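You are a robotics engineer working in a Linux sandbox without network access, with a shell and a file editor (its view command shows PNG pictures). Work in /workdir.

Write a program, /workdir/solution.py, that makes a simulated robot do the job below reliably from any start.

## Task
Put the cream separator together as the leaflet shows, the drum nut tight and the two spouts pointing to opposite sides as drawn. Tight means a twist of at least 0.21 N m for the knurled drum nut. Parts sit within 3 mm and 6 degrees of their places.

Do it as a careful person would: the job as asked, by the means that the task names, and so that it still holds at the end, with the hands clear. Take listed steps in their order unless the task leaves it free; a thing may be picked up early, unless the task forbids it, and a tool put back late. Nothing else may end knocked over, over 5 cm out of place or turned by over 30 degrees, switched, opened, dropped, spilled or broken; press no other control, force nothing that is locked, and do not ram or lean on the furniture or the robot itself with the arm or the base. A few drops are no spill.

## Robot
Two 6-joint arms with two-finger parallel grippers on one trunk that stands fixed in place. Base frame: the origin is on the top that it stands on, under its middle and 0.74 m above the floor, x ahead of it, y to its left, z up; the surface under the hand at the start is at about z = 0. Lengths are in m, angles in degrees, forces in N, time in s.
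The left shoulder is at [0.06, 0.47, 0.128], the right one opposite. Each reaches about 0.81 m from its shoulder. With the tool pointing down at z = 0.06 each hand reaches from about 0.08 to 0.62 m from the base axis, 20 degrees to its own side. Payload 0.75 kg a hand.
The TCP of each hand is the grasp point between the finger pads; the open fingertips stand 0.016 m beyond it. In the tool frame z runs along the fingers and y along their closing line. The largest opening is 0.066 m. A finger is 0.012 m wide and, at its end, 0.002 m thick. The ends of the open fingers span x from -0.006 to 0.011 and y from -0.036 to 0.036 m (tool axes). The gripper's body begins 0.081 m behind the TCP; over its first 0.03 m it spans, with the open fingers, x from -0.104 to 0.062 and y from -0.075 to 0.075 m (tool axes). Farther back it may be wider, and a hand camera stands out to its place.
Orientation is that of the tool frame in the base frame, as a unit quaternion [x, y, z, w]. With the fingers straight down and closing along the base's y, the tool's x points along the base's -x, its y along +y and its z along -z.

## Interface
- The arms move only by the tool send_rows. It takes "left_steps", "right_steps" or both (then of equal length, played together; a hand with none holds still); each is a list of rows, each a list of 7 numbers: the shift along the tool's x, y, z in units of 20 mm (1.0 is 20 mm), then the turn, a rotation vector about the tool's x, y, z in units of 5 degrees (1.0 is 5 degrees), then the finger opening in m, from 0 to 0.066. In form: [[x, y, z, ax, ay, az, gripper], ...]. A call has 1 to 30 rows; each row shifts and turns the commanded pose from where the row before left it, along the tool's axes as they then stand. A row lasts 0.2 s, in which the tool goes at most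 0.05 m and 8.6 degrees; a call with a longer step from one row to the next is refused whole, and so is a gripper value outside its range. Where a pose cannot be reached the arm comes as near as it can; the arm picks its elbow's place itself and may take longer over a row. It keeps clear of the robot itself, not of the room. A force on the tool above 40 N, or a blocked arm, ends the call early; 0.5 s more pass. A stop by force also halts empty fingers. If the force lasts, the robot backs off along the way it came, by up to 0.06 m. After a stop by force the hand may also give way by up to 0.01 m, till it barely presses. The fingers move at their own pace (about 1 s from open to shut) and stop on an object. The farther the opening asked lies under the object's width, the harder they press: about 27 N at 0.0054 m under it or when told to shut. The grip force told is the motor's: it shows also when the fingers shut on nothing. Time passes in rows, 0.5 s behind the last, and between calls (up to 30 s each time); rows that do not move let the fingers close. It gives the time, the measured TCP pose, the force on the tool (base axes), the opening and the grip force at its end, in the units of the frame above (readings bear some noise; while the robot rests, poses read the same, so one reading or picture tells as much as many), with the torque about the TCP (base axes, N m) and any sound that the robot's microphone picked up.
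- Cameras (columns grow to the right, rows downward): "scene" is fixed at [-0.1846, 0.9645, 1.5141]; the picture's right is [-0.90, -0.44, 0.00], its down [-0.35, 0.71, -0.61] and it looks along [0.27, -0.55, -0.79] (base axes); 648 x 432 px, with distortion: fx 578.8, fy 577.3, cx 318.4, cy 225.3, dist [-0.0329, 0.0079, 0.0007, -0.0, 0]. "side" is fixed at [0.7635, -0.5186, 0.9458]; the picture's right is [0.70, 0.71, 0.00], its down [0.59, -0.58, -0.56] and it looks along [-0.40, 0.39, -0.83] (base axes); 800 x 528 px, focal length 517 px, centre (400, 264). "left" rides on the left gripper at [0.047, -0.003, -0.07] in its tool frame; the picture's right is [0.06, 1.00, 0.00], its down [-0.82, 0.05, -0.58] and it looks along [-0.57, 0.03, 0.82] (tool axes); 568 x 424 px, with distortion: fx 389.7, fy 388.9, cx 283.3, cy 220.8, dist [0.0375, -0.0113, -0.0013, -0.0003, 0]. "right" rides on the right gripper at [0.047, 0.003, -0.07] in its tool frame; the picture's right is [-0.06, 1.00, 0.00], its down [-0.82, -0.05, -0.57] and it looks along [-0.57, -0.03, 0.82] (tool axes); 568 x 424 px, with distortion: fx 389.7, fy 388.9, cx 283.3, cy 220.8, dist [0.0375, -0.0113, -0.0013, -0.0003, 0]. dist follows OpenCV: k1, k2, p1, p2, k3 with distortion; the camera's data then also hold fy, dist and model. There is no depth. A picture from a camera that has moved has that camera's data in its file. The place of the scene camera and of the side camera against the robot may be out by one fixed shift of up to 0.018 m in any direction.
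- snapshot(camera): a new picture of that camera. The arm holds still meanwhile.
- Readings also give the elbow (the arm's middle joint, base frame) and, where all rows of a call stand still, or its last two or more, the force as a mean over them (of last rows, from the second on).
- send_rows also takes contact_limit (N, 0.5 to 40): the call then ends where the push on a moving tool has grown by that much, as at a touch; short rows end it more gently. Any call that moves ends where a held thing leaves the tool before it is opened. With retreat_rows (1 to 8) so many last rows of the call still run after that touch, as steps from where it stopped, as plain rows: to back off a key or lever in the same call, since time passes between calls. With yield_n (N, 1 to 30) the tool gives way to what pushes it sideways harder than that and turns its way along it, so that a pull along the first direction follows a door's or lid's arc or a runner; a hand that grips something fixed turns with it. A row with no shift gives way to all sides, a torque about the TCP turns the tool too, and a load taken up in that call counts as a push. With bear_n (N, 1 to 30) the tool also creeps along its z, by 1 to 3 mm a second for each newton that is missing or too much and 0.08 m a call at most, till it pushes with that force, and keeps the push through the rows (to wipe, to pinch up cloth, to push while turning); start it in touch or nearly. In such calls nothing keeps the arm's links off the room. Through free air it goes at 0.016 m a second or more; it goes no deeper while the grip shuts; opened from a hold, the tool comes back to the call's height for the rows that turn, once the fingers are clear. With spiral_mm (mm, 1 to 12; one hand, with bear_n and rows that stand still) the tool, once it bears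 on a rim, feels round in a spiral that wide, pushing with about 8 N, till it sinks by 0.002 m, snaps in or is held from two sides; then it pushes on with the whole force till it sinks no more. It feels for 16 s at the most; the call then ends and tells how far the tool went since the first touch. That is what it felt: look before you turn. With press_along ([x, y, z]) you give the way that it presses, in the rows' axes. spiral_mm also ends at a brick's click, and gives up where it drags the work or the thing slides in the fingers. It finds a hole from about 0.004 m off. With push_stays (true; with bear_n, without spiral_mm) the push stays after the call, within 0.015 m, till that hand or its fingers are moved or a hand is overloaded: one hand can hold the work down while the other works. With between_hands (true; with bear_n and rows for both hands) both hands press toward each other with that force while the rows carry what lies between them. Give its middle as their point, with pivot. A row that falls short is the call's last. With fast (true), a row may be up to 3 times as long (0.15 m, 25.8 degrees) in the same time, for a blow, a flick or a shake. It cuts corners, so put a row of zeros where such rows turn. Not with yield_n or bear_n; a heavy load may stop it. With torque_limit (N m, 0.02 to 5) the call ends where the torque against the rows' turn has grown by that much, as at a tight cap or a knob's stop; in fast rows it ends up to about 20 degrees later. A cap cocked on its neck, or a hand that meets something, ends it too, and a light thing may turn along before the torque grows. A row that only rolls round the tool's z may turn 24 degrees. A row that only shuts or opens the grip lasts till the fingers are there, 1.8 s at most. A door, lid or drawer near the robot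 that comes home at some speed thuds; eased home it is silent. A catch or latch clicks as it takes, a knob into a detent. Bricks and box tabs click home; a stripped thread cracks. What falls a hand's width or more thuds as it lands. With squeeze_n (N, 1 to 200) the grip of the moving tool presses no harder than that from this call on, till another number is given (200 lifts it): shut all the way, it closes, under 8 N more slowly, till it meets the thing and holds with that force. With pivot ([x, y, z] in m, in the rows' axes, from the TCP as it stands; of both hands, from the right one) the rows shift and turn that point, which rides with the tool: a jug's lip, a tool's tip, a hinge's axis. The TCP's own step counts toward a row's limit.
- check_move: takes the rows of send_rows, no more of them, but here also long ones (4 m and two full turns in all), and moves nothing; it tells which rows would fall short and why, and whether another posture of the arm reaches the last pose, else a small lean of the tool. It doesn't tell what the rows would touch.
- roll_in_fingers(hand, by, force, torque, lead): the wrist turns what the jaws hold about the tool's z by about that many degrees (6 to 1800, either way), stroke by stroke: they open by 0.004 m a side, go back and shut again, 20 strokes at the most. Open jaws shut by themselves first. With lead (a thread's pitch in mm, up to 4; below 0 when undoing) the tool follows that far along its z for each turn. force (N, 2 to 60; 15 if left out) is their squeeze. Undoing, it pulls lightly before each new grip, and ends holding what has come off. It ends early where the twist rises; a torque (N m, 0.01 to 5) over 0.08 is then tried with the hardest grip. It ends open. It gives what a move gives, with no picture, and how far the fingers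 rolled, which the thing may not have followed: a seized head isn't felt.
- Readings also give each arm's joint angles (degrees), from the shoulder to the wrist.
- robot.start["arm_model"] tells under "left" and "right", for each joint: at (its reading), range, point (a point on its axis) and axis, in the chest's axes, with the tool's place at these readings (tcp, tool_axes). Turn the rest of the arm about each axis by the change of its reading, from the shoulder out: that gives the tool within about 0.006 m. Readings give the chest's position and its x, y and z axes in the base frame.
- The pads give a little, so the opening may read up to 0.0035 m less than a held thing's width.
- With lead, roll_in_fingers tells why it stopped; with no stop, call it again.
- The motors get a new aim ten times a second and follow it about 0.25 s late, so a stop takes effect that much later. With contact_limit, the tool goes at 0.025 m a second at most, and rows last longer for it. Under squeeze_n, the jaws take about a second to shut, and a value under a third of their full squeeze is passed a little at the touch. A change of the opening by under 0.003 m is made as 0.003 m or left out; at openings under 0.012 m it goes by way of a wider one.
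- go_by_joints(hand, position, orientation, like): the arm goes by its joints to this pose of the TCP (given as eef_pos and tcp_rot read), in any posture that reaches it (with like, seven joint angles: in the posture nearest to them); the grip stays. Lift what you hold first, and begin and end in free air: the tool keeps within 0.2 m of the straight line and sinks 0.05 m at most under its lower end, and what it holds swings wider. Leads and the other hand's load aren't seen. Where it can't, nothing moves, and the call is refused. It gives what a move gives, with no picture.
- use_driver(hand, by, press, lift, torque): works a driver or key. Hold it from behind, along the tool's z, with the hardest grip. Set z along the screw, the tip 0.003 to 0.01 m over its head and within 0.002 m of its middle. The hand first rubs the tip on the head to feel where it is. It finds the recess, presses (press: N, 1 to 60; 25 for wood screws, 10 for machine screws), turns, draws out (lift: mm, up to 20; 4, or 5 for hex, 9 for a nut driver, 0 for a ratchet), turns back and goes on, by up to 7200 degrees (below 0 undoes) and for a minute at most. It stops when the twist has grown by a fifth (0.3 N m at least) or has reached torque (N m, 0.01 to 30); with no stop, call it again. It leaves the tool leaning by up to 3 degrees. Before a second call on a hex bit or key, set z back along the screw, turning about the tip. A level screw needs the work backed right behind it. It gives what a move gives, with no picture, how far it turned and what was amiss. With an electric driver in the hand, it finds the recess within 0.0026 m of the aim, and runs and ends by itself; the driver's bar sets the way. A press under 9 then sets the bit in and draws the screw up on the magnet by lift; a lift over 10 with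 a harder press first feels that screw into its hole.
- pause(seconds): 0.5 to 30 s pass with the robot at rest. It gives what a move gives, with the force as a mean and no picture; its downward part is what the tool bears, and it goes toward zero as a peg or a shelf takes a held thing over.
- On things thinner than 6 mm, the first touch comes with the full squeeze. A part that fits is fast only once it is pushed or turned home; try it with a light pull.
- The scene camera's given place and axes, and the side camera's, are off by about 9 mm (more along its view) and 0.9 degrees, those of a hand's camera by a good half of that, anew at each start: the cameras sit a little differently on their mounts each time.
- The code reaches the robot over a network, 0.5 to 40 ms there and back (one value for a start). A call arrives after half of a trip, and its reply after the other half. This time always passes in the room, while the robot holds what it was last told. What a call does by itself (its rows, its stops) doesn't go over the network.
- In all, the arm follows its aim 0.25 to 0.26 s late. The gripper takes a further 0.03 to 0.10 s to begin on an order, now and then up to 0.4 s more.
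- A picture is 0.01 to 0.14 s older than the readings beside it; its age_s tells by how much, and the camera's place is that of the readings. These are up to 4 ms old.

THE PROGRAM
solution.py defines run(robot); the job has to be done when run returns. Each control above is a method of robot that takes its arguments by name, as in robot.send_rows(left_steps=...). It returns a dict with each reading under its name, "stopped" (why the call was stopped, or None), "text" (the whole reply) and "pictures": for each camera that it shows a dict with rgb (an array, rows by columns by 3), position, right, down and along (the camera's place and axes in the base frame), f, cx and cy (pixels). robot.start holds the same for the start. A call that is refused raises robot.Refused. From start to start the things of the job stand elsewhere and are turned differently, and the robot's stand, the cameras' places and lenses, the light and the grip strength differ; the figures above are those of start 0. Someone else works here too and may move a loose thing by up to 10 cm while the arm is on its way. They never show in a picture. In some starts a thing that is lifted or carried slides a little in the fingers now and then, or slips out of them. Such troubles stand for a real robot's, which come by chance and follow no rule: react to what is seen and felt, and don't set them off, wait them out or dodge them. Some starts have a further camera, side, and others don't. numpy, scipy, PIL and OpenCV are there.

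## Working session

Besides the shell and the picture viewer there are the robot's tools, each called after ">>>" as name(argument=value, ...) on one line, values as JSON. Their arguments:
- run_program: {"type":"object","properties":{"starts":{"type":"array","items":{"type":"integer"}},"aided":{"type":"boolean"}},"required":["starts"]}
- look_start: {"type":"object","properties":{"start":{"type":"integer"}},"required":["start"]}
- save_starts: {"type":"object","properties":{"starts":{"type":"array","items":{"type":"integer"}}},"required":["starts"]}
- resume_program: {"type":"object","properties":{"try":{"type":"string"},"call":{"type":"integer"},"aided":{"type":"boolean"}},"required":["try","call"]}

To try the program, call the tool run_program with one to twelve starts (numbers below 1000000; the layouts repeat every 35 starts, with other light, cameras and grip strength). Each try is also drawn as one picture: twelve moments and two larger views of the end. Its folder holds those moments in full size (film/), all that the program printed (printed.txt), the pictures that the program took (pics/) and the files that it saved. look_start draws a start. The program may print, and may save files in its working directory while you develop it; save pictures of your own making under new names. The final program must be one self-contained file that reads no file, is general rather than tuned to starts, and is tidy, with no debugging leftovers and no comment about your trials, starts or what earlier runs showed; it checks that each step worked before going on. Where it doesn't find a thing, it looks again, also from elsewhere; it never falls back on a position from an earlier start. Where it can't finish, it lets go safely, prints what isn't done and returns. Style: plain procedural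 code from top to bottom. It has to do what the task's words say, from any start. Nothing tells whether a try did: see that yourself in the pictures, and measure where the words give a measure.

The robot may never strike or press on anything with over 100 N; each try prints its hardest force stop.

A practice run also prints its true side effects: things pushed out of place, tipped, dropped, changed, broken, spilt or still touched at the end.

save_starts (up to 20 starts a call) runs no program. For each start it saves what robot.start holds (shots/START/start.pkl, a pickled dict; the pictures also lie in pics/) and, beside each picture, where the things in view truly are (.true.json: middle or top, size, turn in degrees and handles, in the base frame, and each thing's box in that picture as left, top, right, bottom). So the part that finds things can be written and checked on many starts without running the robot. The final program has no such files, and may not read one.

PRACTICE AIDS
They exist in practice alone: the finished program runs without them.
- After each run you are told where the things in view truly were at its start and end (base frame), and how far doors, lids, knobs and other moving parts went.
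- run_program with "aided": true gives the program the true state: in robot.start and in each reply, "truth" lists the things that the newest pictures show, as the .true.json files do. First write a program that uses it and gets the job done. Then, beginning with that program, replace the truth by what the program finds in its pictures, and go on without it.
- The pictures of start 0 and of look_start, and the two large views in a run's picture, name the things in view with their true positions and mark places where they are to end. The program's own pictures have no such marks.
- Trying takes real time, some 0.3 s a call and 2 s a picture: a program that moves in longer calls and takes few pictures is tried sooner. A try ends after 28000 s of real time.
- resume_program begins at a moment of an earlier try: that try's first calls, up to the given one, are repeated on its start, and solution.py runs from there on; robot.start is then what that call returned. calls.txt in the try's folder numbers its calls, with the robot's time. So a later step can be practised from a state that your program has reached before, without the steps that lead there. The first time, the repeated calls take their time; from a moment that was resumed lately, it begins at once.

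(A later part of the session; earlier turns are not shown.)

View /workdir/dev/v/a.png

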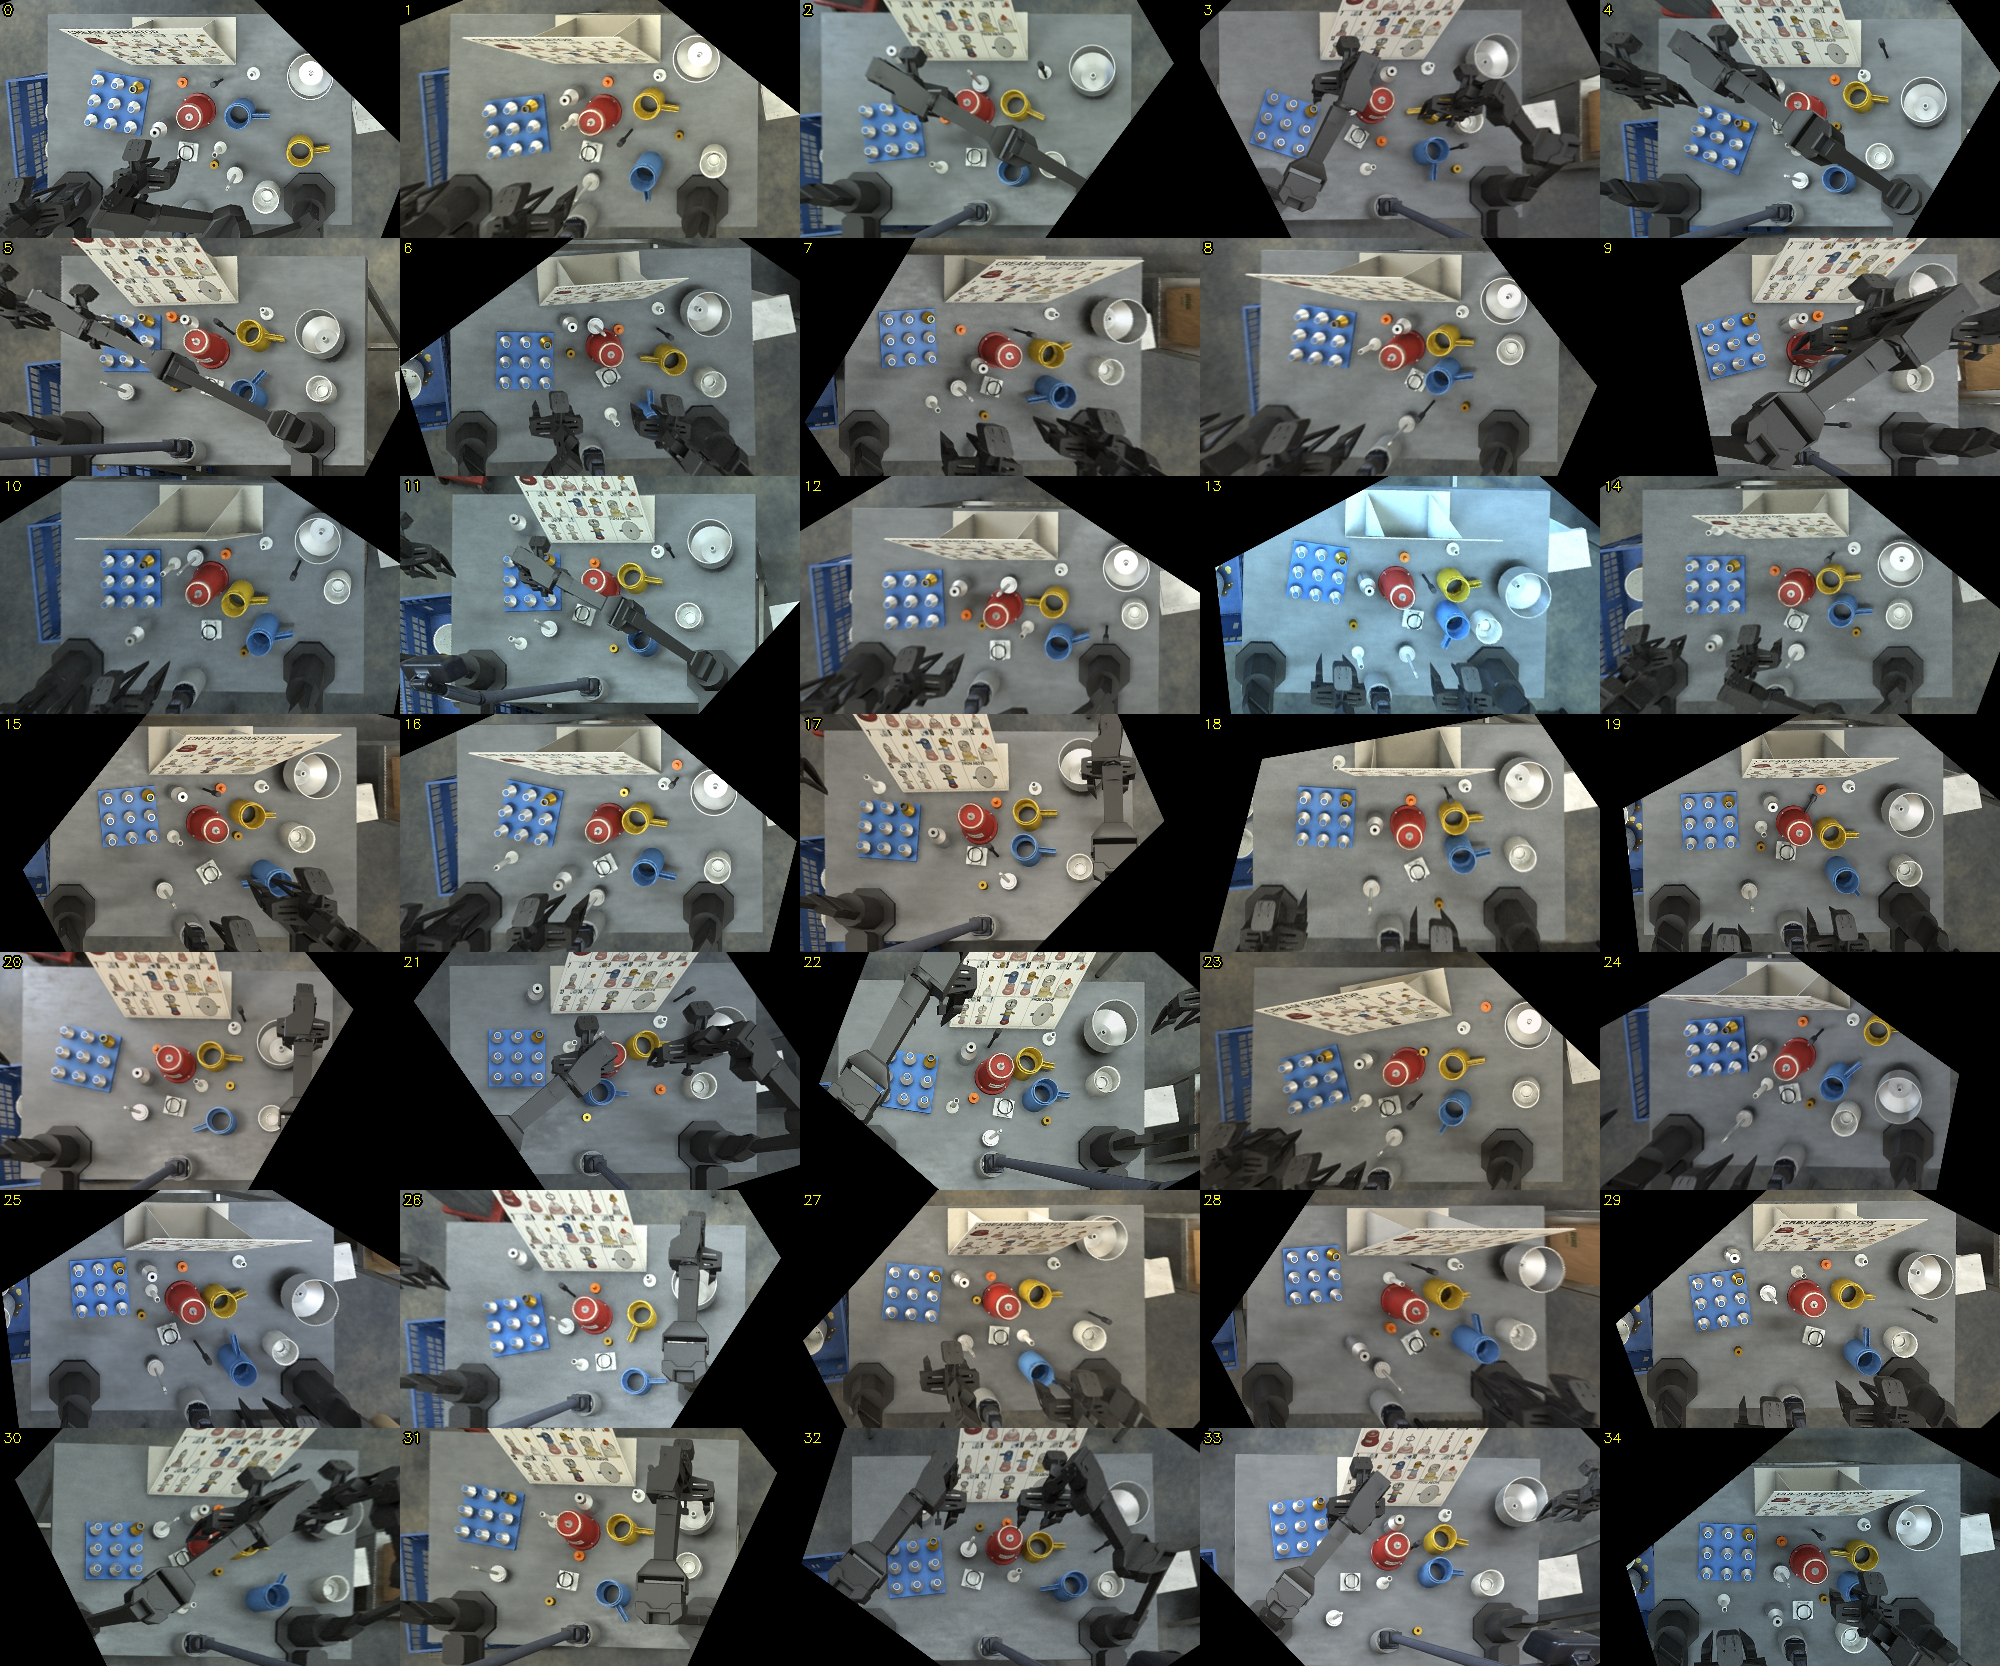

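```bash
cd /workdir; ls; ls dev runs; wc -l dev/*.py; cat dev/kin.py
```

```text
dev
pics
runs
shots
solution.py
start0
dev:
acc.py
cal0.py
crop.py
dyn0.py
dyn1.py
dyn2.py
exp1.py
exp2.py
geo.pkl
geo.py
kerr.py
kin.py
lay.py
mont.py
plot.py
v
vis0.py
x0.pkl

runs:
002_start1
004_start0
005_start0
006_start0
006_start105
006_start35
006_start70
007_start0
007_start1
007_start2
   23 dev/acc.py
   82 dev/cal0.py
    9 dev/crop.py
   24 dev/dyn0.py
   24 dev/dyn1.py
   20 dev/dyn2.py
   41 dev/exp1.py
   34 dev/exp2.py
  105 dev/geo.py
   21 dev/kerr.py
   39 dev/kin.py
   14 dev/lay.py
   15 dev/mont.py
   13 dev/plot.py
   52 dev/vis0.py
  516 total
import numpy as np, cv2, pickle, time
from scipy.spatial.transform import Rotation as Rot
UPPER=np.array([0.06,0,0.3]); FORE=0.3; HAND=0.1997
SH={'left':np.array([0.06,0.47,0.128]),'right':np.array([0.06,-0.47,0.128])}
def rx(a): c,s=np.cos(a),np.sin(a); return np.array([[1,0,0],[0,c,-s],[0,s,c]])
def ry(a): c,s=np.cos(a),np.sin(a); return np.array([[c,0,s],[0,1,0],[-s,0,c]])
def rz(a): c,s=np.cos(a),np.sin(a); return np.array([[c,-s,0],[s,c,0],[0,0,1]])
rad=np.radians; deg=np.degrees
def fk(h,q):
    A=rz(q[0])@ry(q[1]); e=SH[h]+A@UPPER
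    B=A@ry(q[2]); w=e+B[:,2]*FORE
    R=B@rz(q[3])@ry(q[4])@rz(q[5])
    return w+R[:,2]*HAND,R
def ik(h,p,R):
    w=p-R[:,2]*HAND-SH[h]
    q0=np.arctan2(w[1],w[0]); r=np.hypot(w[0],w[1]); d=np.hypot(r,w[2]); L=np.linalg.norm(UPPER); b=np.arctan2(UPPER[0],UPPER[2])
    c=(d*d-L*L-FORE**2)/(2*L*FORE)
    if abs(c)>1: return None
    e=np.arccos(c)
    a=np.arctan2(r,w[2])-np.arctan2(FORE*np.sin(e),L+FORE*c)
    q1=a-b; q2=e+b
    W=(rz(q0)@ry(q1+q2)).T@R
    return np.array([q0,q1,q2,np.arctan2(W[1,2],W[0,2]),np.arccos(np.clip(W[2,2],-1,1)),np.arctan2(W[2,1],-W[2,0])])
def pose(r,h): return np.array(r[h+'_eef_pos']),Rot.from_quat(r[h+'_tcp_rot']).as_matrix()
def joints(r,h):
    q=rad(np.array(r[h+'_joint angles']))[[0,1,3,4,5,6]]
    return q*np.array([-1,1,1,-1,1,-1]) if h=='left' else q
def ori(yaw,tilt=0): return rz(rad(yaw))@ry(rad(180-tilt))
def rows(p0,R0,p1,R1,g,step=0.04,ang=8):
    rv=Rot.from_matrix(R0.T@R1).as_rotvec()
    n=int(max(1,np.ceil(np.linalg.norm(p1-p0)/step),np.ceil(np.degrees(np.linalg.norm(rv))/ang)))
    out=[];R=R0
    for i in range(n):
        out.append([float(v) for v in list(R.T@(p1-p0)/n/0.02)+list(np.degrees(rv)/n/5)+[g]]); R=R@Rot.from_rotvec(rv/n).as_matrix()
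    return out
def jac(h,q):
    A=rz(q[0]); B=A@ry(q[1]); e=SH[h]+B@UPPER; C=B@ry(q[2]); w=e+C[:,2]*FORE; D=C@rz(q[3]); R=D@ry(q[4]); t=w+R[:,2]*HAND
    ax=np.array([A[:,2],A[:,1],A[:,1],C[:,2],D[:,1],R[:,2]]); o=np.array([SH[h],SH[h],e,w,w,w])
    return np.vstack([np.cross(ax,t-o).T,ax.T])
```

```bash
cd /workdir; cat dev/vis0.py; cat dev/cal0.py; cat dev/mont.py
```

```text
import numpy as np, cv2
def outline(prof, eye, step):
    """prof (M,2) in m. Returns i,j,s,phi of visible edge points + P,T."""
    out=[]
    rho,az=np.hypot(eye[0],eye[1]),np.arctan2(eye[1],eye[0])
    for i,(r,z) in enumerate(prof):
        if r>1e-4:
            n=int(np.clip(2*np.pi*r/step,10,120)); phi=az+(np.arange(n)+.5)*2*np.pi/n
            out.append(np.c_[np.full(n,i),np.full(n,i),np.zeros(n),phi])
    for i in range(len(prof)-1):
        (r0,z0),(r1,z1)=prof[i],prof[i+1]
        if abs(z1-z0)>2.5e-3:
            c=(r0+(r1-r0)*(eye[2]-z0)/(z1-z0))/rho
            if abs(c)<1:
                n=int(max(1,np.hypot(r1-r0,z1-z0)*rho/np.linalg.norm(eye)/step)); s=(np.arange(n)+.5)/n
                for sg in(-1,1): out.append(np.c_[np.full(n,i),np.full(n,i+1),s,np.full(n,az+sg*np.arccos(c))])
    E=np.vstack(out); P,T=points(prof,E)
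    ok=~hidden(prof,P,eye)
    return E[ok],P[ok],T[ok]
def points(prof,E):
    a,b=prof[E[:,0].astype(int)],prof[E[:,1].astype(int)]; rz=a+(b-a)*E[:,2:3]; c,s=np.cos(E[:,3]),np.sin(E[:,3])
    P=np.c_[rz[:,0]*c,rz[:,0]*s,rz[:,1]]; d=b-a
    T=np.where((E[:,0]==E[:,1])[:,None],np.c_[-s,c,0*c],np.c_[d[:,0]*c,d[:,0]*s,d[:,1]])
    return P,T/np.linalg.norm(T,axis=1,keepdims=True)
def hidden(prof,P,eye):
    D=eye-P; D=D/np.linalg.norm(D,axis=1,keepdims=True)
    r0,z0=prof[:-1].T; dr,dz=np.diff(prof,axis=0).T
    t0=(z0-P[:,2:])/D[:,2:]; t1=dz/D[:,2:]
    x0,y0=P[:,:1]+t0*D[:,:1],P[:,1:2]+t0*D[:,1:2]; x1,y1=t1*D[:,:1],t1*D[:,1:2]
    A=x1*x1+y1*y1-dr*dr; B=x0*x1+y0*y1-r0*dr; C=x0*x0+y0*y0-r0*r0
    q=B*B-A*C; w=np.sqrt(np.maximum(q,0)); hit=np.zeros(A.shape,bool)
    for s in((-B+w)/(A+1e-30),(-B-w)/(A+1e-30)): hit|=(q>0)&(s>=0)&(s<=1)&(t0+s*t1>5e-4)
    return hit.any(1)
def prep(rgb): return cv2.GaussianBlur(np.sqrt(rgb.astype(np.float32)+4)*8,(0,0),0.6)
def edges(im,uv,nrm,sig):
    w=int(np.ceil(2.5*sig))+1; o=np.arange(-w,w+.1,.5); tg=nrm[:,::-1]*[1,-1]
    prof=sum(cv2.remap(im,(uv[:,None]+o[:,None]*nrm[:,None]+k*tg[:,None]).astype(np.float32),None,cv2.INTER_LINEAR) for k in(-1,0,1))/3
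    g=np.linalg.norm(prof[:,2:]-prof[:,:-2],axis=2); o=o[1:-1]
    pk=(g[:,1:-1]>=g[:,2:])&(g[:,1:-1]>g[:,:-2])
    sc=np.where(pk,np.sqrt(g[:,1:-1])*np.exp(-.5*(o[1:-1]/sig)**2),0); k=sc.argmax(1)+1; i=np.arange(len(k))
    a,b,c=g[i,k-1],g[i,k],g[i,k+1]
    return o[k]+.25*(a-c)/np.minimum(a-2*b+c,-1e-6),np.where(sc.max(1)>0,b,0)
def edge_maps(im,blur=1.0):
    gx=cv2.Sobel(im,-1,1,0,scale=.125); gy=cv2.Sobel(im,-1,0,1,scale=.125)
    xx,xy,yy=(gx*gx).sum(2),(gx*gy).sum(2),(gy*gy).sum(2)
    mag=np.sqrt(xx+yy); ang=.5*np.arctan2(2*xy,xx-yy)
    s=mag*mag/(mag*mag+0.5*cv2.GaussianBlur(mag*mag,(0,0),2.5)+2)
    return np.stack([cv2.GaussianBlur(s*np.cos(ang-a)**8,(0,0),blur) for a in np.arange(12)*np.pi/12]).astype(np.float32)
def score(M,uv,nrm):
    b=np.round(np.arctan2(nrm[:,1],nrm[:,0])/np.pi*12).astype(int)%12
    u=np.clip(uv[...,0]+.5,0,M.shape[2]-1).astype(int); v=np.clip(uv[...,1]+.5,0,M.shape[1]-1).astype(int)
    return M[b,v,u].mean(-1)
import sys; sys.path.insert(0,'dev')
from kin import *
from scipy.optimize import least_squares
np.set_printoptions(precision=2,suppress=True,linewidth=200)
P=dict(bottom=(.163,-.176,.1),seal=(.247,.019,.018),dist=(.261,-.11,.054),d1=(.377,.397,.036),d2=(.363,.318,.036),d3=(.35,.239,.036),d4=(.456,.383,.036),d5=(.442,.304,.036),d6=(.428,.225,.036),d7=(.535,.369,.036),d8=(.521,.29,.036),brass=(.507,.212,.044),hood=(.349,.114,.062),skim=(.407+.0325*np.cos(rad(85)),-.233+.0325*np.sin(rad(85)),.067),cream=(.265+.0325*np.cos(rad(92)),-.467+.0325*np.sin(rad(92)),.053),chamber=(.078,-.301,.038))
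U=dict(base=(.375,-.035,.09),float=(.53,0,.02),tap=(.52,-.125,.07),nut=(.22,-.1,.012),white=(.55,-.3,.02),bowl=(.55,-.5,.03),skim=P['skim'],cream=P['cream'],chamber=P['chamber'],bottom=P['bottom'])
txt='''0 base 307 176 float 351 107 seal 93 328 brass 228 15 d6 160 52 d5 132 15
1 base 811 184 hood 603 271 dist 968 410 float 765 146 tap 918 89
2 bottom 1414 196 nut 1413 165 dist 1495 122 seal 1413 73
3 bottom 254 617 dist 224 568 nut 180 642 base 194 462 skim 347 491 white 393 469
4 bottom 856 637 nut 848 538 dist 956 492
5 seal 1419 660 hood 1481 478 d3 1412 433
6 seal 259 1082 hood 180 934 base 353 898 nut 417 1186 dist 470 1069 brass 160 868
7 dist 850 1065 nut 754 1125 seal 748 987 base 944 862
8 dist 1395 1060 nut 1351 1176 bottom 1520 1178 skim 1516 934 base 1315 910 tap 1434 855 white 1540 899
9 dist 285 1499 nut 176 1547 seal 155 1362
10 skim 812 1463 tap 803 1290 white 958 1371
11 skim 1350 1482 white 1359 1392
12 skim 245 198 white 422 44
13 cream 815 242
14 cream 1372 254
15 cream 243 669
16 chamber 855 654
17 chamber 1383 664 bottom 1304 482 dist 1326 474 nut 1280 527 skim 1457 436 white 1524 436
18 chamber 287 1080
19 white 780 1052
20 white 1321 1090 bowl 1561 957
21 tap 281 1451 white 487 1558
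22 tap 813 1433 white 959 1430
23 bowl 1305 1498
24 bowl 150 303
26 hood 1469 240 base 1534 36 float 1368 87 d6 1210 317
27 hood 292 672 float 376 586 brass 196 569 d3 89 692
28 hood 889 689
29 brass 1457 666 d8 1303 718
30 brass 299 1110 d8 203 1072 d6 203 1222 d5 100 1145 d4 25 1093
31 d7 735 956 d8 839 934 brass 941 903 d5 863 1010 d6 982 983 d1 744 1154 d2 897 1119 float 1103 859
32 d7 1458 1002 d4 1409 1036 d8 1533 1030 d1 1335 1083 d5 1491 1074 d2 1426 1137 d3 1552 1213
33 d2 327 1544 d1 127 1592 d5 281 1368 d6 462 1319
34 seal 897 1545 dist 960 1342 nut 1039 1436 hood 583 1587
35 seal 1425 1559 base 1427 1362 nut 1639 1594 float 1353 1381 tap 1483 1319 skim 1606 1362'''
obs=[]
for l in txt.split('\n'):
    w=l.split(); i=int(w[0])
    for k in range(1,len(w),3): obs.append((i,w[k],567-int(w[k+1])%568,423-int(w[k+2])%424))
def load(f):
    S=[];last={}
    for l in pickle.load(open(f,'rb')):
        if l['kind']=='move': last=l
        else:
            c=l['pic']; Rc=np.array([c['right'],c['down'],c['along']]).T; u,_,v=np.linalg.svd(Rc); Rc=u@v
            p,R=pose(last['r'],l['h'])
            S.append(dict(h=l['h'],c=np.array(c['position']),Rc=Rc,pic=c,p=p,R=R,q=joints(last['r'],l['h']),tag=l['tag'],r=last['r']))
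    return S
def proj(pic,Xc):
    x=Xc[...,0]/Xc[...,2]; y=Xc[...,1]/Xc[...,2]; k1,k2,p1,p2,k3=pic.get('dist',np.zeros(5)); r=x*x+y*y; g=1+r*(k1+r*(k2+r*k3))
    return np.stack([pic['f']*(x*g+2*p1*x*y+p2*(r+2*x*x))+pic['cx'],pic.get('fy',pic['f'])*(y*g+p1*(r+2*y*y)+2*p2*x*y)+pic['cy']],-1)
def grav(h,q):
    A=rz(q[0])@ry(q[1]); e=A@UPPER; B=A@ry(q[2]); w=e+B[:,2]*FORE; R=B@rz(q[3])@ry(q[4])@rz(q[5]); t=w+R[:,2]*0.08
    g=np.array([0,0,-9.81]); ax=A[:,1]
    M=[(0.8,e/2),(0.7,(e+w)/2),(0.8,t)]
    tq=lambda o,a,ms: sum(m*np.cross(c-o,g)@a for m,c in ms)
    return np.array([0,tq(0*e,ax,M),tq(e,ax,M[1:]),tq(w,B[:,2],M[2:]),tq(w,(B@rz(q[3]))[:,1],M[2:]),0])
def cam(s,x):
    h=s['h']; q=s['q']; p0,R0=fk(h,q); p1,R1=fk(h,q+rad(x[:6])+rad(x[12:18])*grav(h,q))
    c=R0.T@(s['c']-p0)+x[6:9]/1000; Rc=R0.T@s['Rc']@Rot.from_rotvec(rad(x[9:12])).as_matrix()
    return p1+R1@c,R1@Rc
if __name__=='__main__':
  S=load('runs/006_start0/log.pkl')
  def res(x):
    X=dict(P); X.update({k:np.array(v)+x[36+3*i:39+3*i]/1000 for i,(k,v) in enumerate(U.items())})
    C={i:cam(s,x[:18] if s['h']=='right' else x[18:36]) for i,s in enumerate(S)}
    r=[proj(S[i]['pic'],C[i][1].T@(X[n]-C[i][0]))-(u,v) for i,n,u,v in obs]
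    sg=np.array([3]*6+[5]*3+[.5]*3+[1]*6)
    return np.r_[np.ravel(r),x[:18]/sg,x[18:36]/sg]
  o=least_squares(res,np.zeros(36+3*len(U)),loss='soft_l1'); x=o.x
  print(x[:18],x[18:36],sep='\n'); print({k:np.round(np.array(v)+x[36+3*i:39+3*i]/1000,4).tolist() for i,(k,v) in enumerate(U.items())})
  r=res(x)[:-36]; print('rms',r.std(),np.abs(r).max())
  for i in range(0,38,3):
    s=S[i]; c,Rc=cam(s,x[:18] if s['h']=='right' else x[18:36]); print(i,(c-s['c'])*1000,deg(Rot.from_matrix(Rc@s['Rc'].T).as_rotvec()))
  pickle.dump(x,open('dev/x0.pkl','wb'))
  print([(o[0],o[1],np.round(e).tolist()) for o,e in zip(obs,r.reshape(-1,2)) if np.abs(e).max()>3.5])
import sys, cv2, numpy as np
def mont(ims, cols, w=None, labels=None):
    if w:
        ims=[cv2.resize(i,(w,int(round(i.shape[0]*w/i.shape[1]))),interpolation=cv2.INTER_AREA if w<i.shape[1] else cv2.INTER_CUBIC) for i in ims]
    H=max(i.shape[0] for i in ims); W=max(i.shape[1] for i in ims)
    rows=(len(ims)+cols-1)//cols
    out=np.zeros((rows*H,cols*W,3),np.uint8)
    for k,i in enumerate(ims):
        r,c=divmod(k,cols); out[r*H:r*H+i.shape[0],c*W:c*W+i.shape[1]]=i
        if labels: cv2.putText(out,str(labels[k]),(c*W+3,r*H+14),0,0.45,(0,0,0),3); cv2.putText(out,str(labels[k]),(c*W+3,r*H+14),0,0.45,(0,255,255),1)
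    return out
if __name__=='__main__':
    out,cols,w=sys.argv[1],int(sys.argv[2]),int(sys.argv[3])
    fs=sys.argv[4:]
    cv2.imwrite(out,mont([cv2.imread(f) for f in fs],cols,w or None,[f.split('/')[-1][:-4] if 'shots' not in f else f.split('/')[1] for f in fs]))
```

View /workdir/start0/pics/000_side.png

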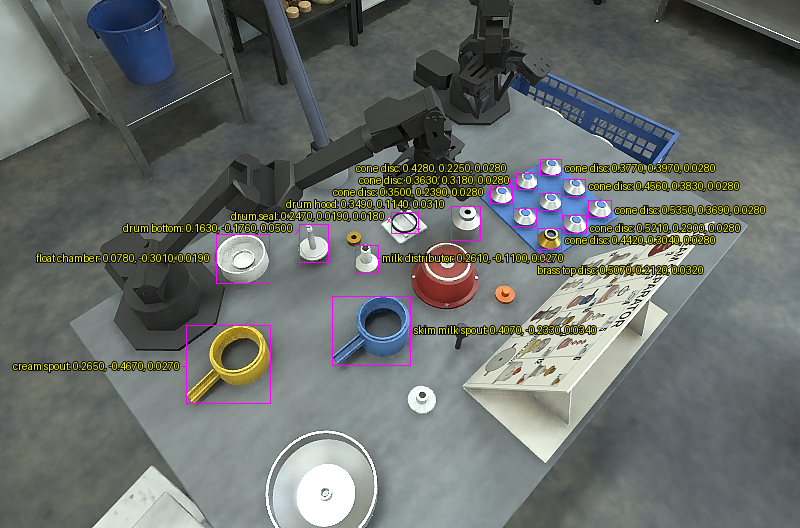

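```bash
cd /workdir; ls -la dev/v | head -60; cat dev/geo.py; cat dev/exp1.py
```

```text
total 20640
drwxr-xr-x 2 agent agent    4096 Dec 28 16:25 .
drwxr-xr-x 3 agent agent    4096 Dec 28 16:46 ..
-rw-r--r-- 1 agent agent 3579177 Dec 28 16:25 0.png
-rw-r--r-- 1 agent agent 3470997 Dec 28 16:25 1.png
-rw-r--r-- 1 agent agent 3788946 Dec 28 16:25 2.png
-rw-r--r-- 1 agent agent 2081103 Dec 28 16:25 3.png
-rw-r--r-- 1 agent agent 4817830 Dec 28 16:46 a.png
-rw-r--r-- 1 agent agent 3372065 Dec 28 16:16 b.png
import sys; sys.path.insert(0,'dev')
from cal0 import *
from vis0 import *
from mont import mont
import scipy.sparse as sp
from scipy.sparse.linalg import spsolve
PROF=dict(
 base=[(72,0),(72,5.5),(70,8),(62,8),(53,65),(46.5,65),(46.5,70),(44,73),(42,72.5),(42,65),(14,65),(14,67),(0,67)],
 bottom=[(15,0),(15,16),(32,16),(32,21),(25.5,21),(25.5,24),(7,24),(7,87),(5.8,88),(5.5,99),(4.9,100),(0,100)],
 dist=[(25,0),(25,1.5),(13.5,15),(10,15),(10,53),(9,54),(7.2,54),(7.2,0)],
 nut=[(16,0),(16,14),(6,14),(6,0)],
 float=[(20,0),(20,9.5),(7.7,9.5),(7.7,23),(0,23)],
 tap=[(5.3,0),(5.3,59),(11,59),(11,80),(9.5,81.5),(0,81.5)],
 white=[(26,0),(26,5),(11,6),(11,27.5),(6.1,27.5),(6.1,5)],
 disc=[(25.5,0),(25.5,1.3),(13.75,15),(10.4,15),(10.4,0)],
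 brass=[(25.5,0),(25.5,1.3),(13.7,14.5),(13.7,23),(10.4,23),(10.4,14)],
 hood=[(31,0),(31,37),(18,52),(18,62),(7.2,62),(7.2,58)],
 seal=[(30,1),(30,3),(26,3),(26,1)],
 skim=[(51,0),(51,60),(46.7,60),(46.7,65.4),(45,67),(43.2,67),(43.2,57),(46.5,55),(46.5,40),(36,39),(36,36)],
 cream=[(51,0),(51,46),(46.7,46),(46.7,51.4),(45,53),(43.2,53),(43.2,43),(46.5,41),(46.5,22),(36,21),(36,18)],
 chamber=[(51,0),(51,38),(47,38),(47,13),(24,13),(24,20),(21.7,20),(21.7,13),(0,13)],
 bowl=[(46,0),(46,8),(87.5,40),(87.5,71),(84,71),(84,40),(47,11),(11,11),(11,26),(6.5,26),(6.5,10)])
PROF={k:np.array(v,float)/1000 for k,v in PROF.items()}
S=load('runs/006_start0/log.pkl')[:38]; x=pickle.load(open('dev/x0.pkl','rb'))
X=dict(P); X.update({k:np.array(v)+x[36+3*i:39+3*i]/1000 for i,(k,v) in enumerate(U.items())})
X['cream']=[.264,-.4345];X['chamber']=P['chamber'];X['skim']=[.41,-.2009];X['bottom']=P['bottom']
OBJ={n:dict(kind='disc' if n[0]=='d' and len(n)==2 else n,p=np.array([v[0],v[1],0.]),known=n in P and n not in('skim','cream')) for n,v in X.items()}
for n,o in OBJ.items():
    o['p'][2]=dict(disc=.021,brass=.021,seal=.016).get(o['kind'],0); o['p0']=o['p'].copy()
for h in('left','right'):
    m=np.percentile([s['pic']['rgb'].max(2) for s in S if s['h']==h],70,axis=0)<75
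    m=cv2.dilate(m.astype(np.uint8),np.ones((9,9)))
    for s in S:
        if s['h']==h: s['mask']=m
for s in S:
    s['C'],s['Q']=cam(s,x[:18] if s['h']=='right' else x[18:36]); s['C0'],s['Q0']=s['C'].copy(),s['Q'].copy(); s['im']=prep(s['pic']['rgb'])
def visible(s,n,step=3):
    o=OBJ[n]; eye=s['C']-o['p']; d=np.linalg.norm(eye)
    if d>0.48 or (s['Q'].T@-eye)[2]<0.6*d: return None
    E,Pp,T=outline(PROF[o['kind']],eye,step*d/390); W=Pp+o['p']; ok=np.ones(len(W),bool)
    for m,u in OBJ.items():
        if m!=n and np.linalg.norm(u['p']-o['p'])<0.25: ok&=~hidden(PROF[u['kind']],W-u['p'],s['C']-u['p'])
    uv=proj(s['pic'],(W-s['C'])@s['Q']); ok&=(uv[:,0]>4)&(uv[:,0]<563)&(uv[:,1]>4)&(uv[:,1]<419)
    ok[ok]&=s['mask'][uv[ok,1].astype(int),uv[ok,0].astype(int)]==0
    if ok.sum()<15: return None
    t=proj(s['pic'],(W+T*1e-4-s['C'])@s['Q'])-uv; t/=np.linalg.norm(t,axis=1,keepdims=True)
    return E[ok],W[ok],uv[ok],t[ok][:,::-1]*[1,-1]
def shift_init(i):
    s=S[i]; ob=[(n,u,v) for k,n,u,v in obs if k==i and n in P and n not in('skim','cream')]
    for it in range(3):
        A=[];b=[]
        for n,u,v in ob:
            f=lambda c:proj(s['pic'],(np.array(P[n])-c)@s['Q']); u0=f(s['C'])
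            A.append(np.array([(f(s['C']+e*1e-3)-u0) for e in np.eye(3)]).T); b.append((u,v)-u0)
        if ob: s['C']=s['C']+np.linalg.lstsq(np.vstack(A+[np.eye(3)*.3]),np.r_[np.ravel(b),(s['C0']-s['C'])*300],rcond=None)[0]/1000
def coarse(s,rng,st,blur):
    V=[v for v in(visible(s,n,6) for n in OBJ) if v is not None]
    W=np.vstack([v[1] for v in V]); nr=np.vstack([v[3] for v in V]); uv=np.vstack([v[2] for v in V]); k=np.random.permutation(len(W))[:250]; W,nr,uv=W[k],nr[k],uv[k]
    M=edge_maps(s['im'],blur); g=np.arange(-rng,rng+.01,st); D=np.stack(np.meshgrid(g,g,g[::2]),-1).reshape(-1,3)@s['Q'].T
    J=np.stack([proj(s['pic'],(W-e*1e-3-s['C'])@s['Q'])-uv for e in np.eye(3)])
    sc=score(M,uv+np.tensordot(D,J,1),nr); s['C']=s['C']+D[sc.argmax()]/1000
def step(sig,free):
    idx={};N=6*len(S)
    for n in OBJ: idx[n]=N; N+=3
    for k in PROF: idx['p'+k]=N; N+=PROF[k].size
    H=np.zeros((N,N)); g=np.zeros(N); rs=[]; cnt={k:np.zeros((len(v),3)) for k,v in PROF.items()}
    for i,s in enumerate(S):
        for n,o in OBJ.items():
            v=visible(s,n)
            if v is None: continue
            E,W,uv,nr=v; off,st=edges(s['im'],uv,nr,sig)
            w=np.clip((st-2)/8,0,1)/(1+(off/(sig*.7))**2)**2*.3
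            G=np.stack([((proj(s['pic'],(W+e*1e-4-s['C'])@s['Q'])-uv)*nr).sum(1)*10 for e in np.eye(3)],1)
            M=len(PROF[o['kind']]); Jp=np.zeros((len(E),M,2)); ar=np.arange(len(E)); gg=np.c_[G[:,0]*np.cos(E[:,3])+G[:,1]*np.sin(E[:,3]),G[:,2]]
            Jp[ar,E[:,0].astype(int)]+=gg*(1-E[:,2:3]); Jp[ar,E[:,1].astype(int)]+=gg*E[:,2:3]
            J=np.c_[-G,-np.cross((W-s['C'])*1000,G)*np.pi/180,G,Jp.reshape(len(E),-1)]
            ix=np.r_[6*i+np.arange(6),idx[n]+np.arange(3),idx['p'+o['kind']]+np.arange(2*M)]
            H[np.ix_(ix,ix)]+=J.T@(J*w[:,None]); g[ix]+=J.T@(w*off); rs.append(off[st>6])
            c=E[:,0]==E[:,1]; np.add.at(cnt[o['kind']],E[c,0].astype(int),np.c_[np.ones(c.sum()),(abs(off[c])<.8)&(st[c]>4),st[c]*(abs(off[c])<.8)])
        H[range(6*i,6*i+6),range(6*i,6*i+6)]+=np.r_[[1/25]*3,[1/.7]*3]; g[6*i:6*i+6]+=np.r_[(s['C0']-s['C'])*1000/25,deg(Rot.from_matrix(s['Q0']@s['Q'].T).as_rotvec())/.7]
    for n,o in OBJ.items():
        w=np.r_[[1/.1 if o['known'] else 1/100]*2,1e4]; ix=idx[n]+np.arange(3); H[ix,ix]+=w; g[ix]+=w*(o['p0']-o['p'])*1000
    for k in PROF:
        w=np.full(PROF[k].shape,1/4. if free else 1e4); w[PROF0[k]==0]=1e4
        if k in('bottom','dist','disc','brass','hood','skim','cream','chamber'): w[PROF0[k][:,1]==PROF0[k][:,1].max(),1]+=30
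        ix=idx['p'+k]+np.arange(w.size); H[ix,ix]+=w.ravel(); g[ix]+=(w*(PROF0[k]-PROF[k])).ravel()*1000
    d=np.linalg.solve(H,g)
    for i,s in enumerate(S): s['C']=s['C']+d[6*i:6*i+3]/1000; s['Q']=Rot.from_rotvec(rad(d[6*i+3:6*i+6])).as_matrix()@s['Q']
    for n,o in OBJ.items(): o['p']+=d[idx[n]:idx[n]+3]/1000
    for k in PROF: PROF[k]+=d[idx['p'+k]:idx['p'+k]+PROF[k].size].reshape(-1,2)/1000
    print(sig,free,'med',np.median(np.abs(np.concatenate(rs))),flush=True)
    return cnt,np.linalg.inv(H)
PROF0={k:v.copy() for k,v in PROF.items()}
def draw(i,n,size=440):
    s=S[i]; v=visible(s,n,2); uv=v[2]; lo,hi=uv.min(0),uv.max(0); c=(lo+hi)/2; k=size/((hi-lo).max()+14)
    A=np.array([[-k,0,size/2+k*c[0]],[0,-k,size/2+k*c[1]]]); im=cv2.warpAffine(s['pic']['rgb'][:,:,::-1],A,(size,size),flags=cv2.INTER_CUBIC)
    for p in uv@A[:,:2].T+A[:,2]: cv2.circle(im,tuple(int(round(a)) for a in p),1,(0,255,0) if n in('base','float') else (0,0,255),-1)
    return im
if __name__=='__main__':
    for s in S: coarse(s,12,1,1.2)
    for sig,fr in [(2,0),(2,0),(2,0),(2,0),(2,1),(2,1),(1.5,1),(1.5,1),(1.5,1),(1,1),(1,1),(1,1),(1,1)]: cnt,Cov=step(sig,fr)
    for k,v in PROF.items(): print(k,' '.join(f'({r*1000:.1f},{z*1000:.1f}|{c[1]/max(c[0],1):.1f})' for (r,z),c in zip(v,cnt[k])))
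    print({n:np.round(o['p'][:2]*1000,1).tolist() for n,o in OBJ.items()})
    cv2.imwrite('dev/v/a.png',mont([draw(*a) for a in [(26,'base'),(27,'hood'),(16,'bottom'),(23,'bowl'),(3,'bottom'),(34,'dist'),(24,'bowl'),(26,'float'),(21,'tap'),(15,'cream'),(33,'d2'),(30,'brass'),(10,'skim'),(13,'cream'),(16,'chamber'),(35,'seal')]],4))
    pickle.dump(([{k:s[k] for k in('h','c','Rc','p','R','q','C','Q','r')}|dict(cov=Cov[6*i:6*i+6,6*i:6*i+6]) for i,s in enumerate(S)],OBJ,PROF),open('dev/geo.pkl','wb'))
def run(robot):
    r=robot.start
    cmd={h:pose(r,h) for h in('left','right')}
    log=[]
    def go(h,p,R,g=0.066,tag='',still=0):
        p=np.array(p,float)
        q=ik(h,p,R)
        if q is None or q[4]>rad(123) or q[2]<rad(20) or abs(q[5])>rad(170): print('skip',h,p,tag); return None
        rs=rows(*cmd[h],p,R,g)+[[0,0,0,0,0,0,g]]*still
        for i in range(0,len(rs),30): r=robot.send_rows(**{h+'_steps':rs[i:i+30]})
        cmd[h]=(p,R)
        log.append(dict(kind='move',h=h,p=p,R=R,tag=tag,r={k:v for k,v in r.items() if k not in('pictures','text')}))
        return r
    def snap(h,tag=''):
        r=robot.snapshot(camera=h)
        log.append(dict(kind='snap',h=h,tag=tag,pic=r['pictures'][h]))
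    def view(h,xyz,yaw,tilt,d,tag):
        R=ori(yaw,tilt)
        a=R@np.array([-0.57,0,0.82]); c=np.array(xyz)-a*d-R@np.array([0.82,0,0.57])*d*0.15
        p=c-R@np.array([0.047,0,-0.07])
        if go(h,p,R,tag=tag,still=1): snap(h,tag)
    go('left',[0.25,0.35,0.25],ori(0))
    things=dict(base=(0.375,-0.035,0.07),bottom=(0.163,-0.176,0.05),seal=(0.247,0.019,0.018),dist=(0.261,-0.11,0.027),skim=(0.407,-0.233,0.034),cream=(0.265,-0.467,0.027),chamber=(0.078,-0.301,0.02),
        white=(0.55,-0.30,0.01),tap=(0.52,-0.125,0.03),float=(0.53,0.0,0.01),bowl=(0.52,-0.56,0.03))
    for n,xyz in things.items():
        v=np.array(xyz)-SH['right']; yaw=deg(np.arctan2(v[1],v[0]))
        for dy,tilt,d in((0,0,0.24),(-50,10,0.27),(0,-20,0.2)):
            view('right',xyz,yaw+dy,tilt,d,n)
    go('right',[0.33,-0.08,0.2],ori(50,10))
    q0=ik('right',*cmd['right'])
    for k in [1]*6+[-1]*12+[1]*8:
        q0=q0+rad(0.25)*k*np.array([1,1,-1,1,1,1])
        go('right',*fk('right',q0),tag='step')
    go('right',[0.25,-0.35,0.25],ori(0))
    for n,xyz in dict(hood=(0.349,0.114,0.03),brass=(0.507,0.212,0.03),disc=(0.363,0.318,0.03),seal=(0.247,0.019,0.018),base=(0.375,-0.035,0.07)).items():
        v=np.array(xyz)-SH['left']; yaw=deg(np.arctan2(v[1],v[0]))
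        for dy,tilt,d in((0,0,0.22),(50,15,0.25),(0,-20,0.16)):
            view('left',xyz,yaw+dy,tilt,d,n)
    for g in (0.066,0.05,0.03,0.015,0.0):
        go('left',[0.2,0.3,0.2],ori(0),g,tag='grip',still=3); snap('left','grip')
    pickle.dump(log,open('log.pkl','wb'))
```

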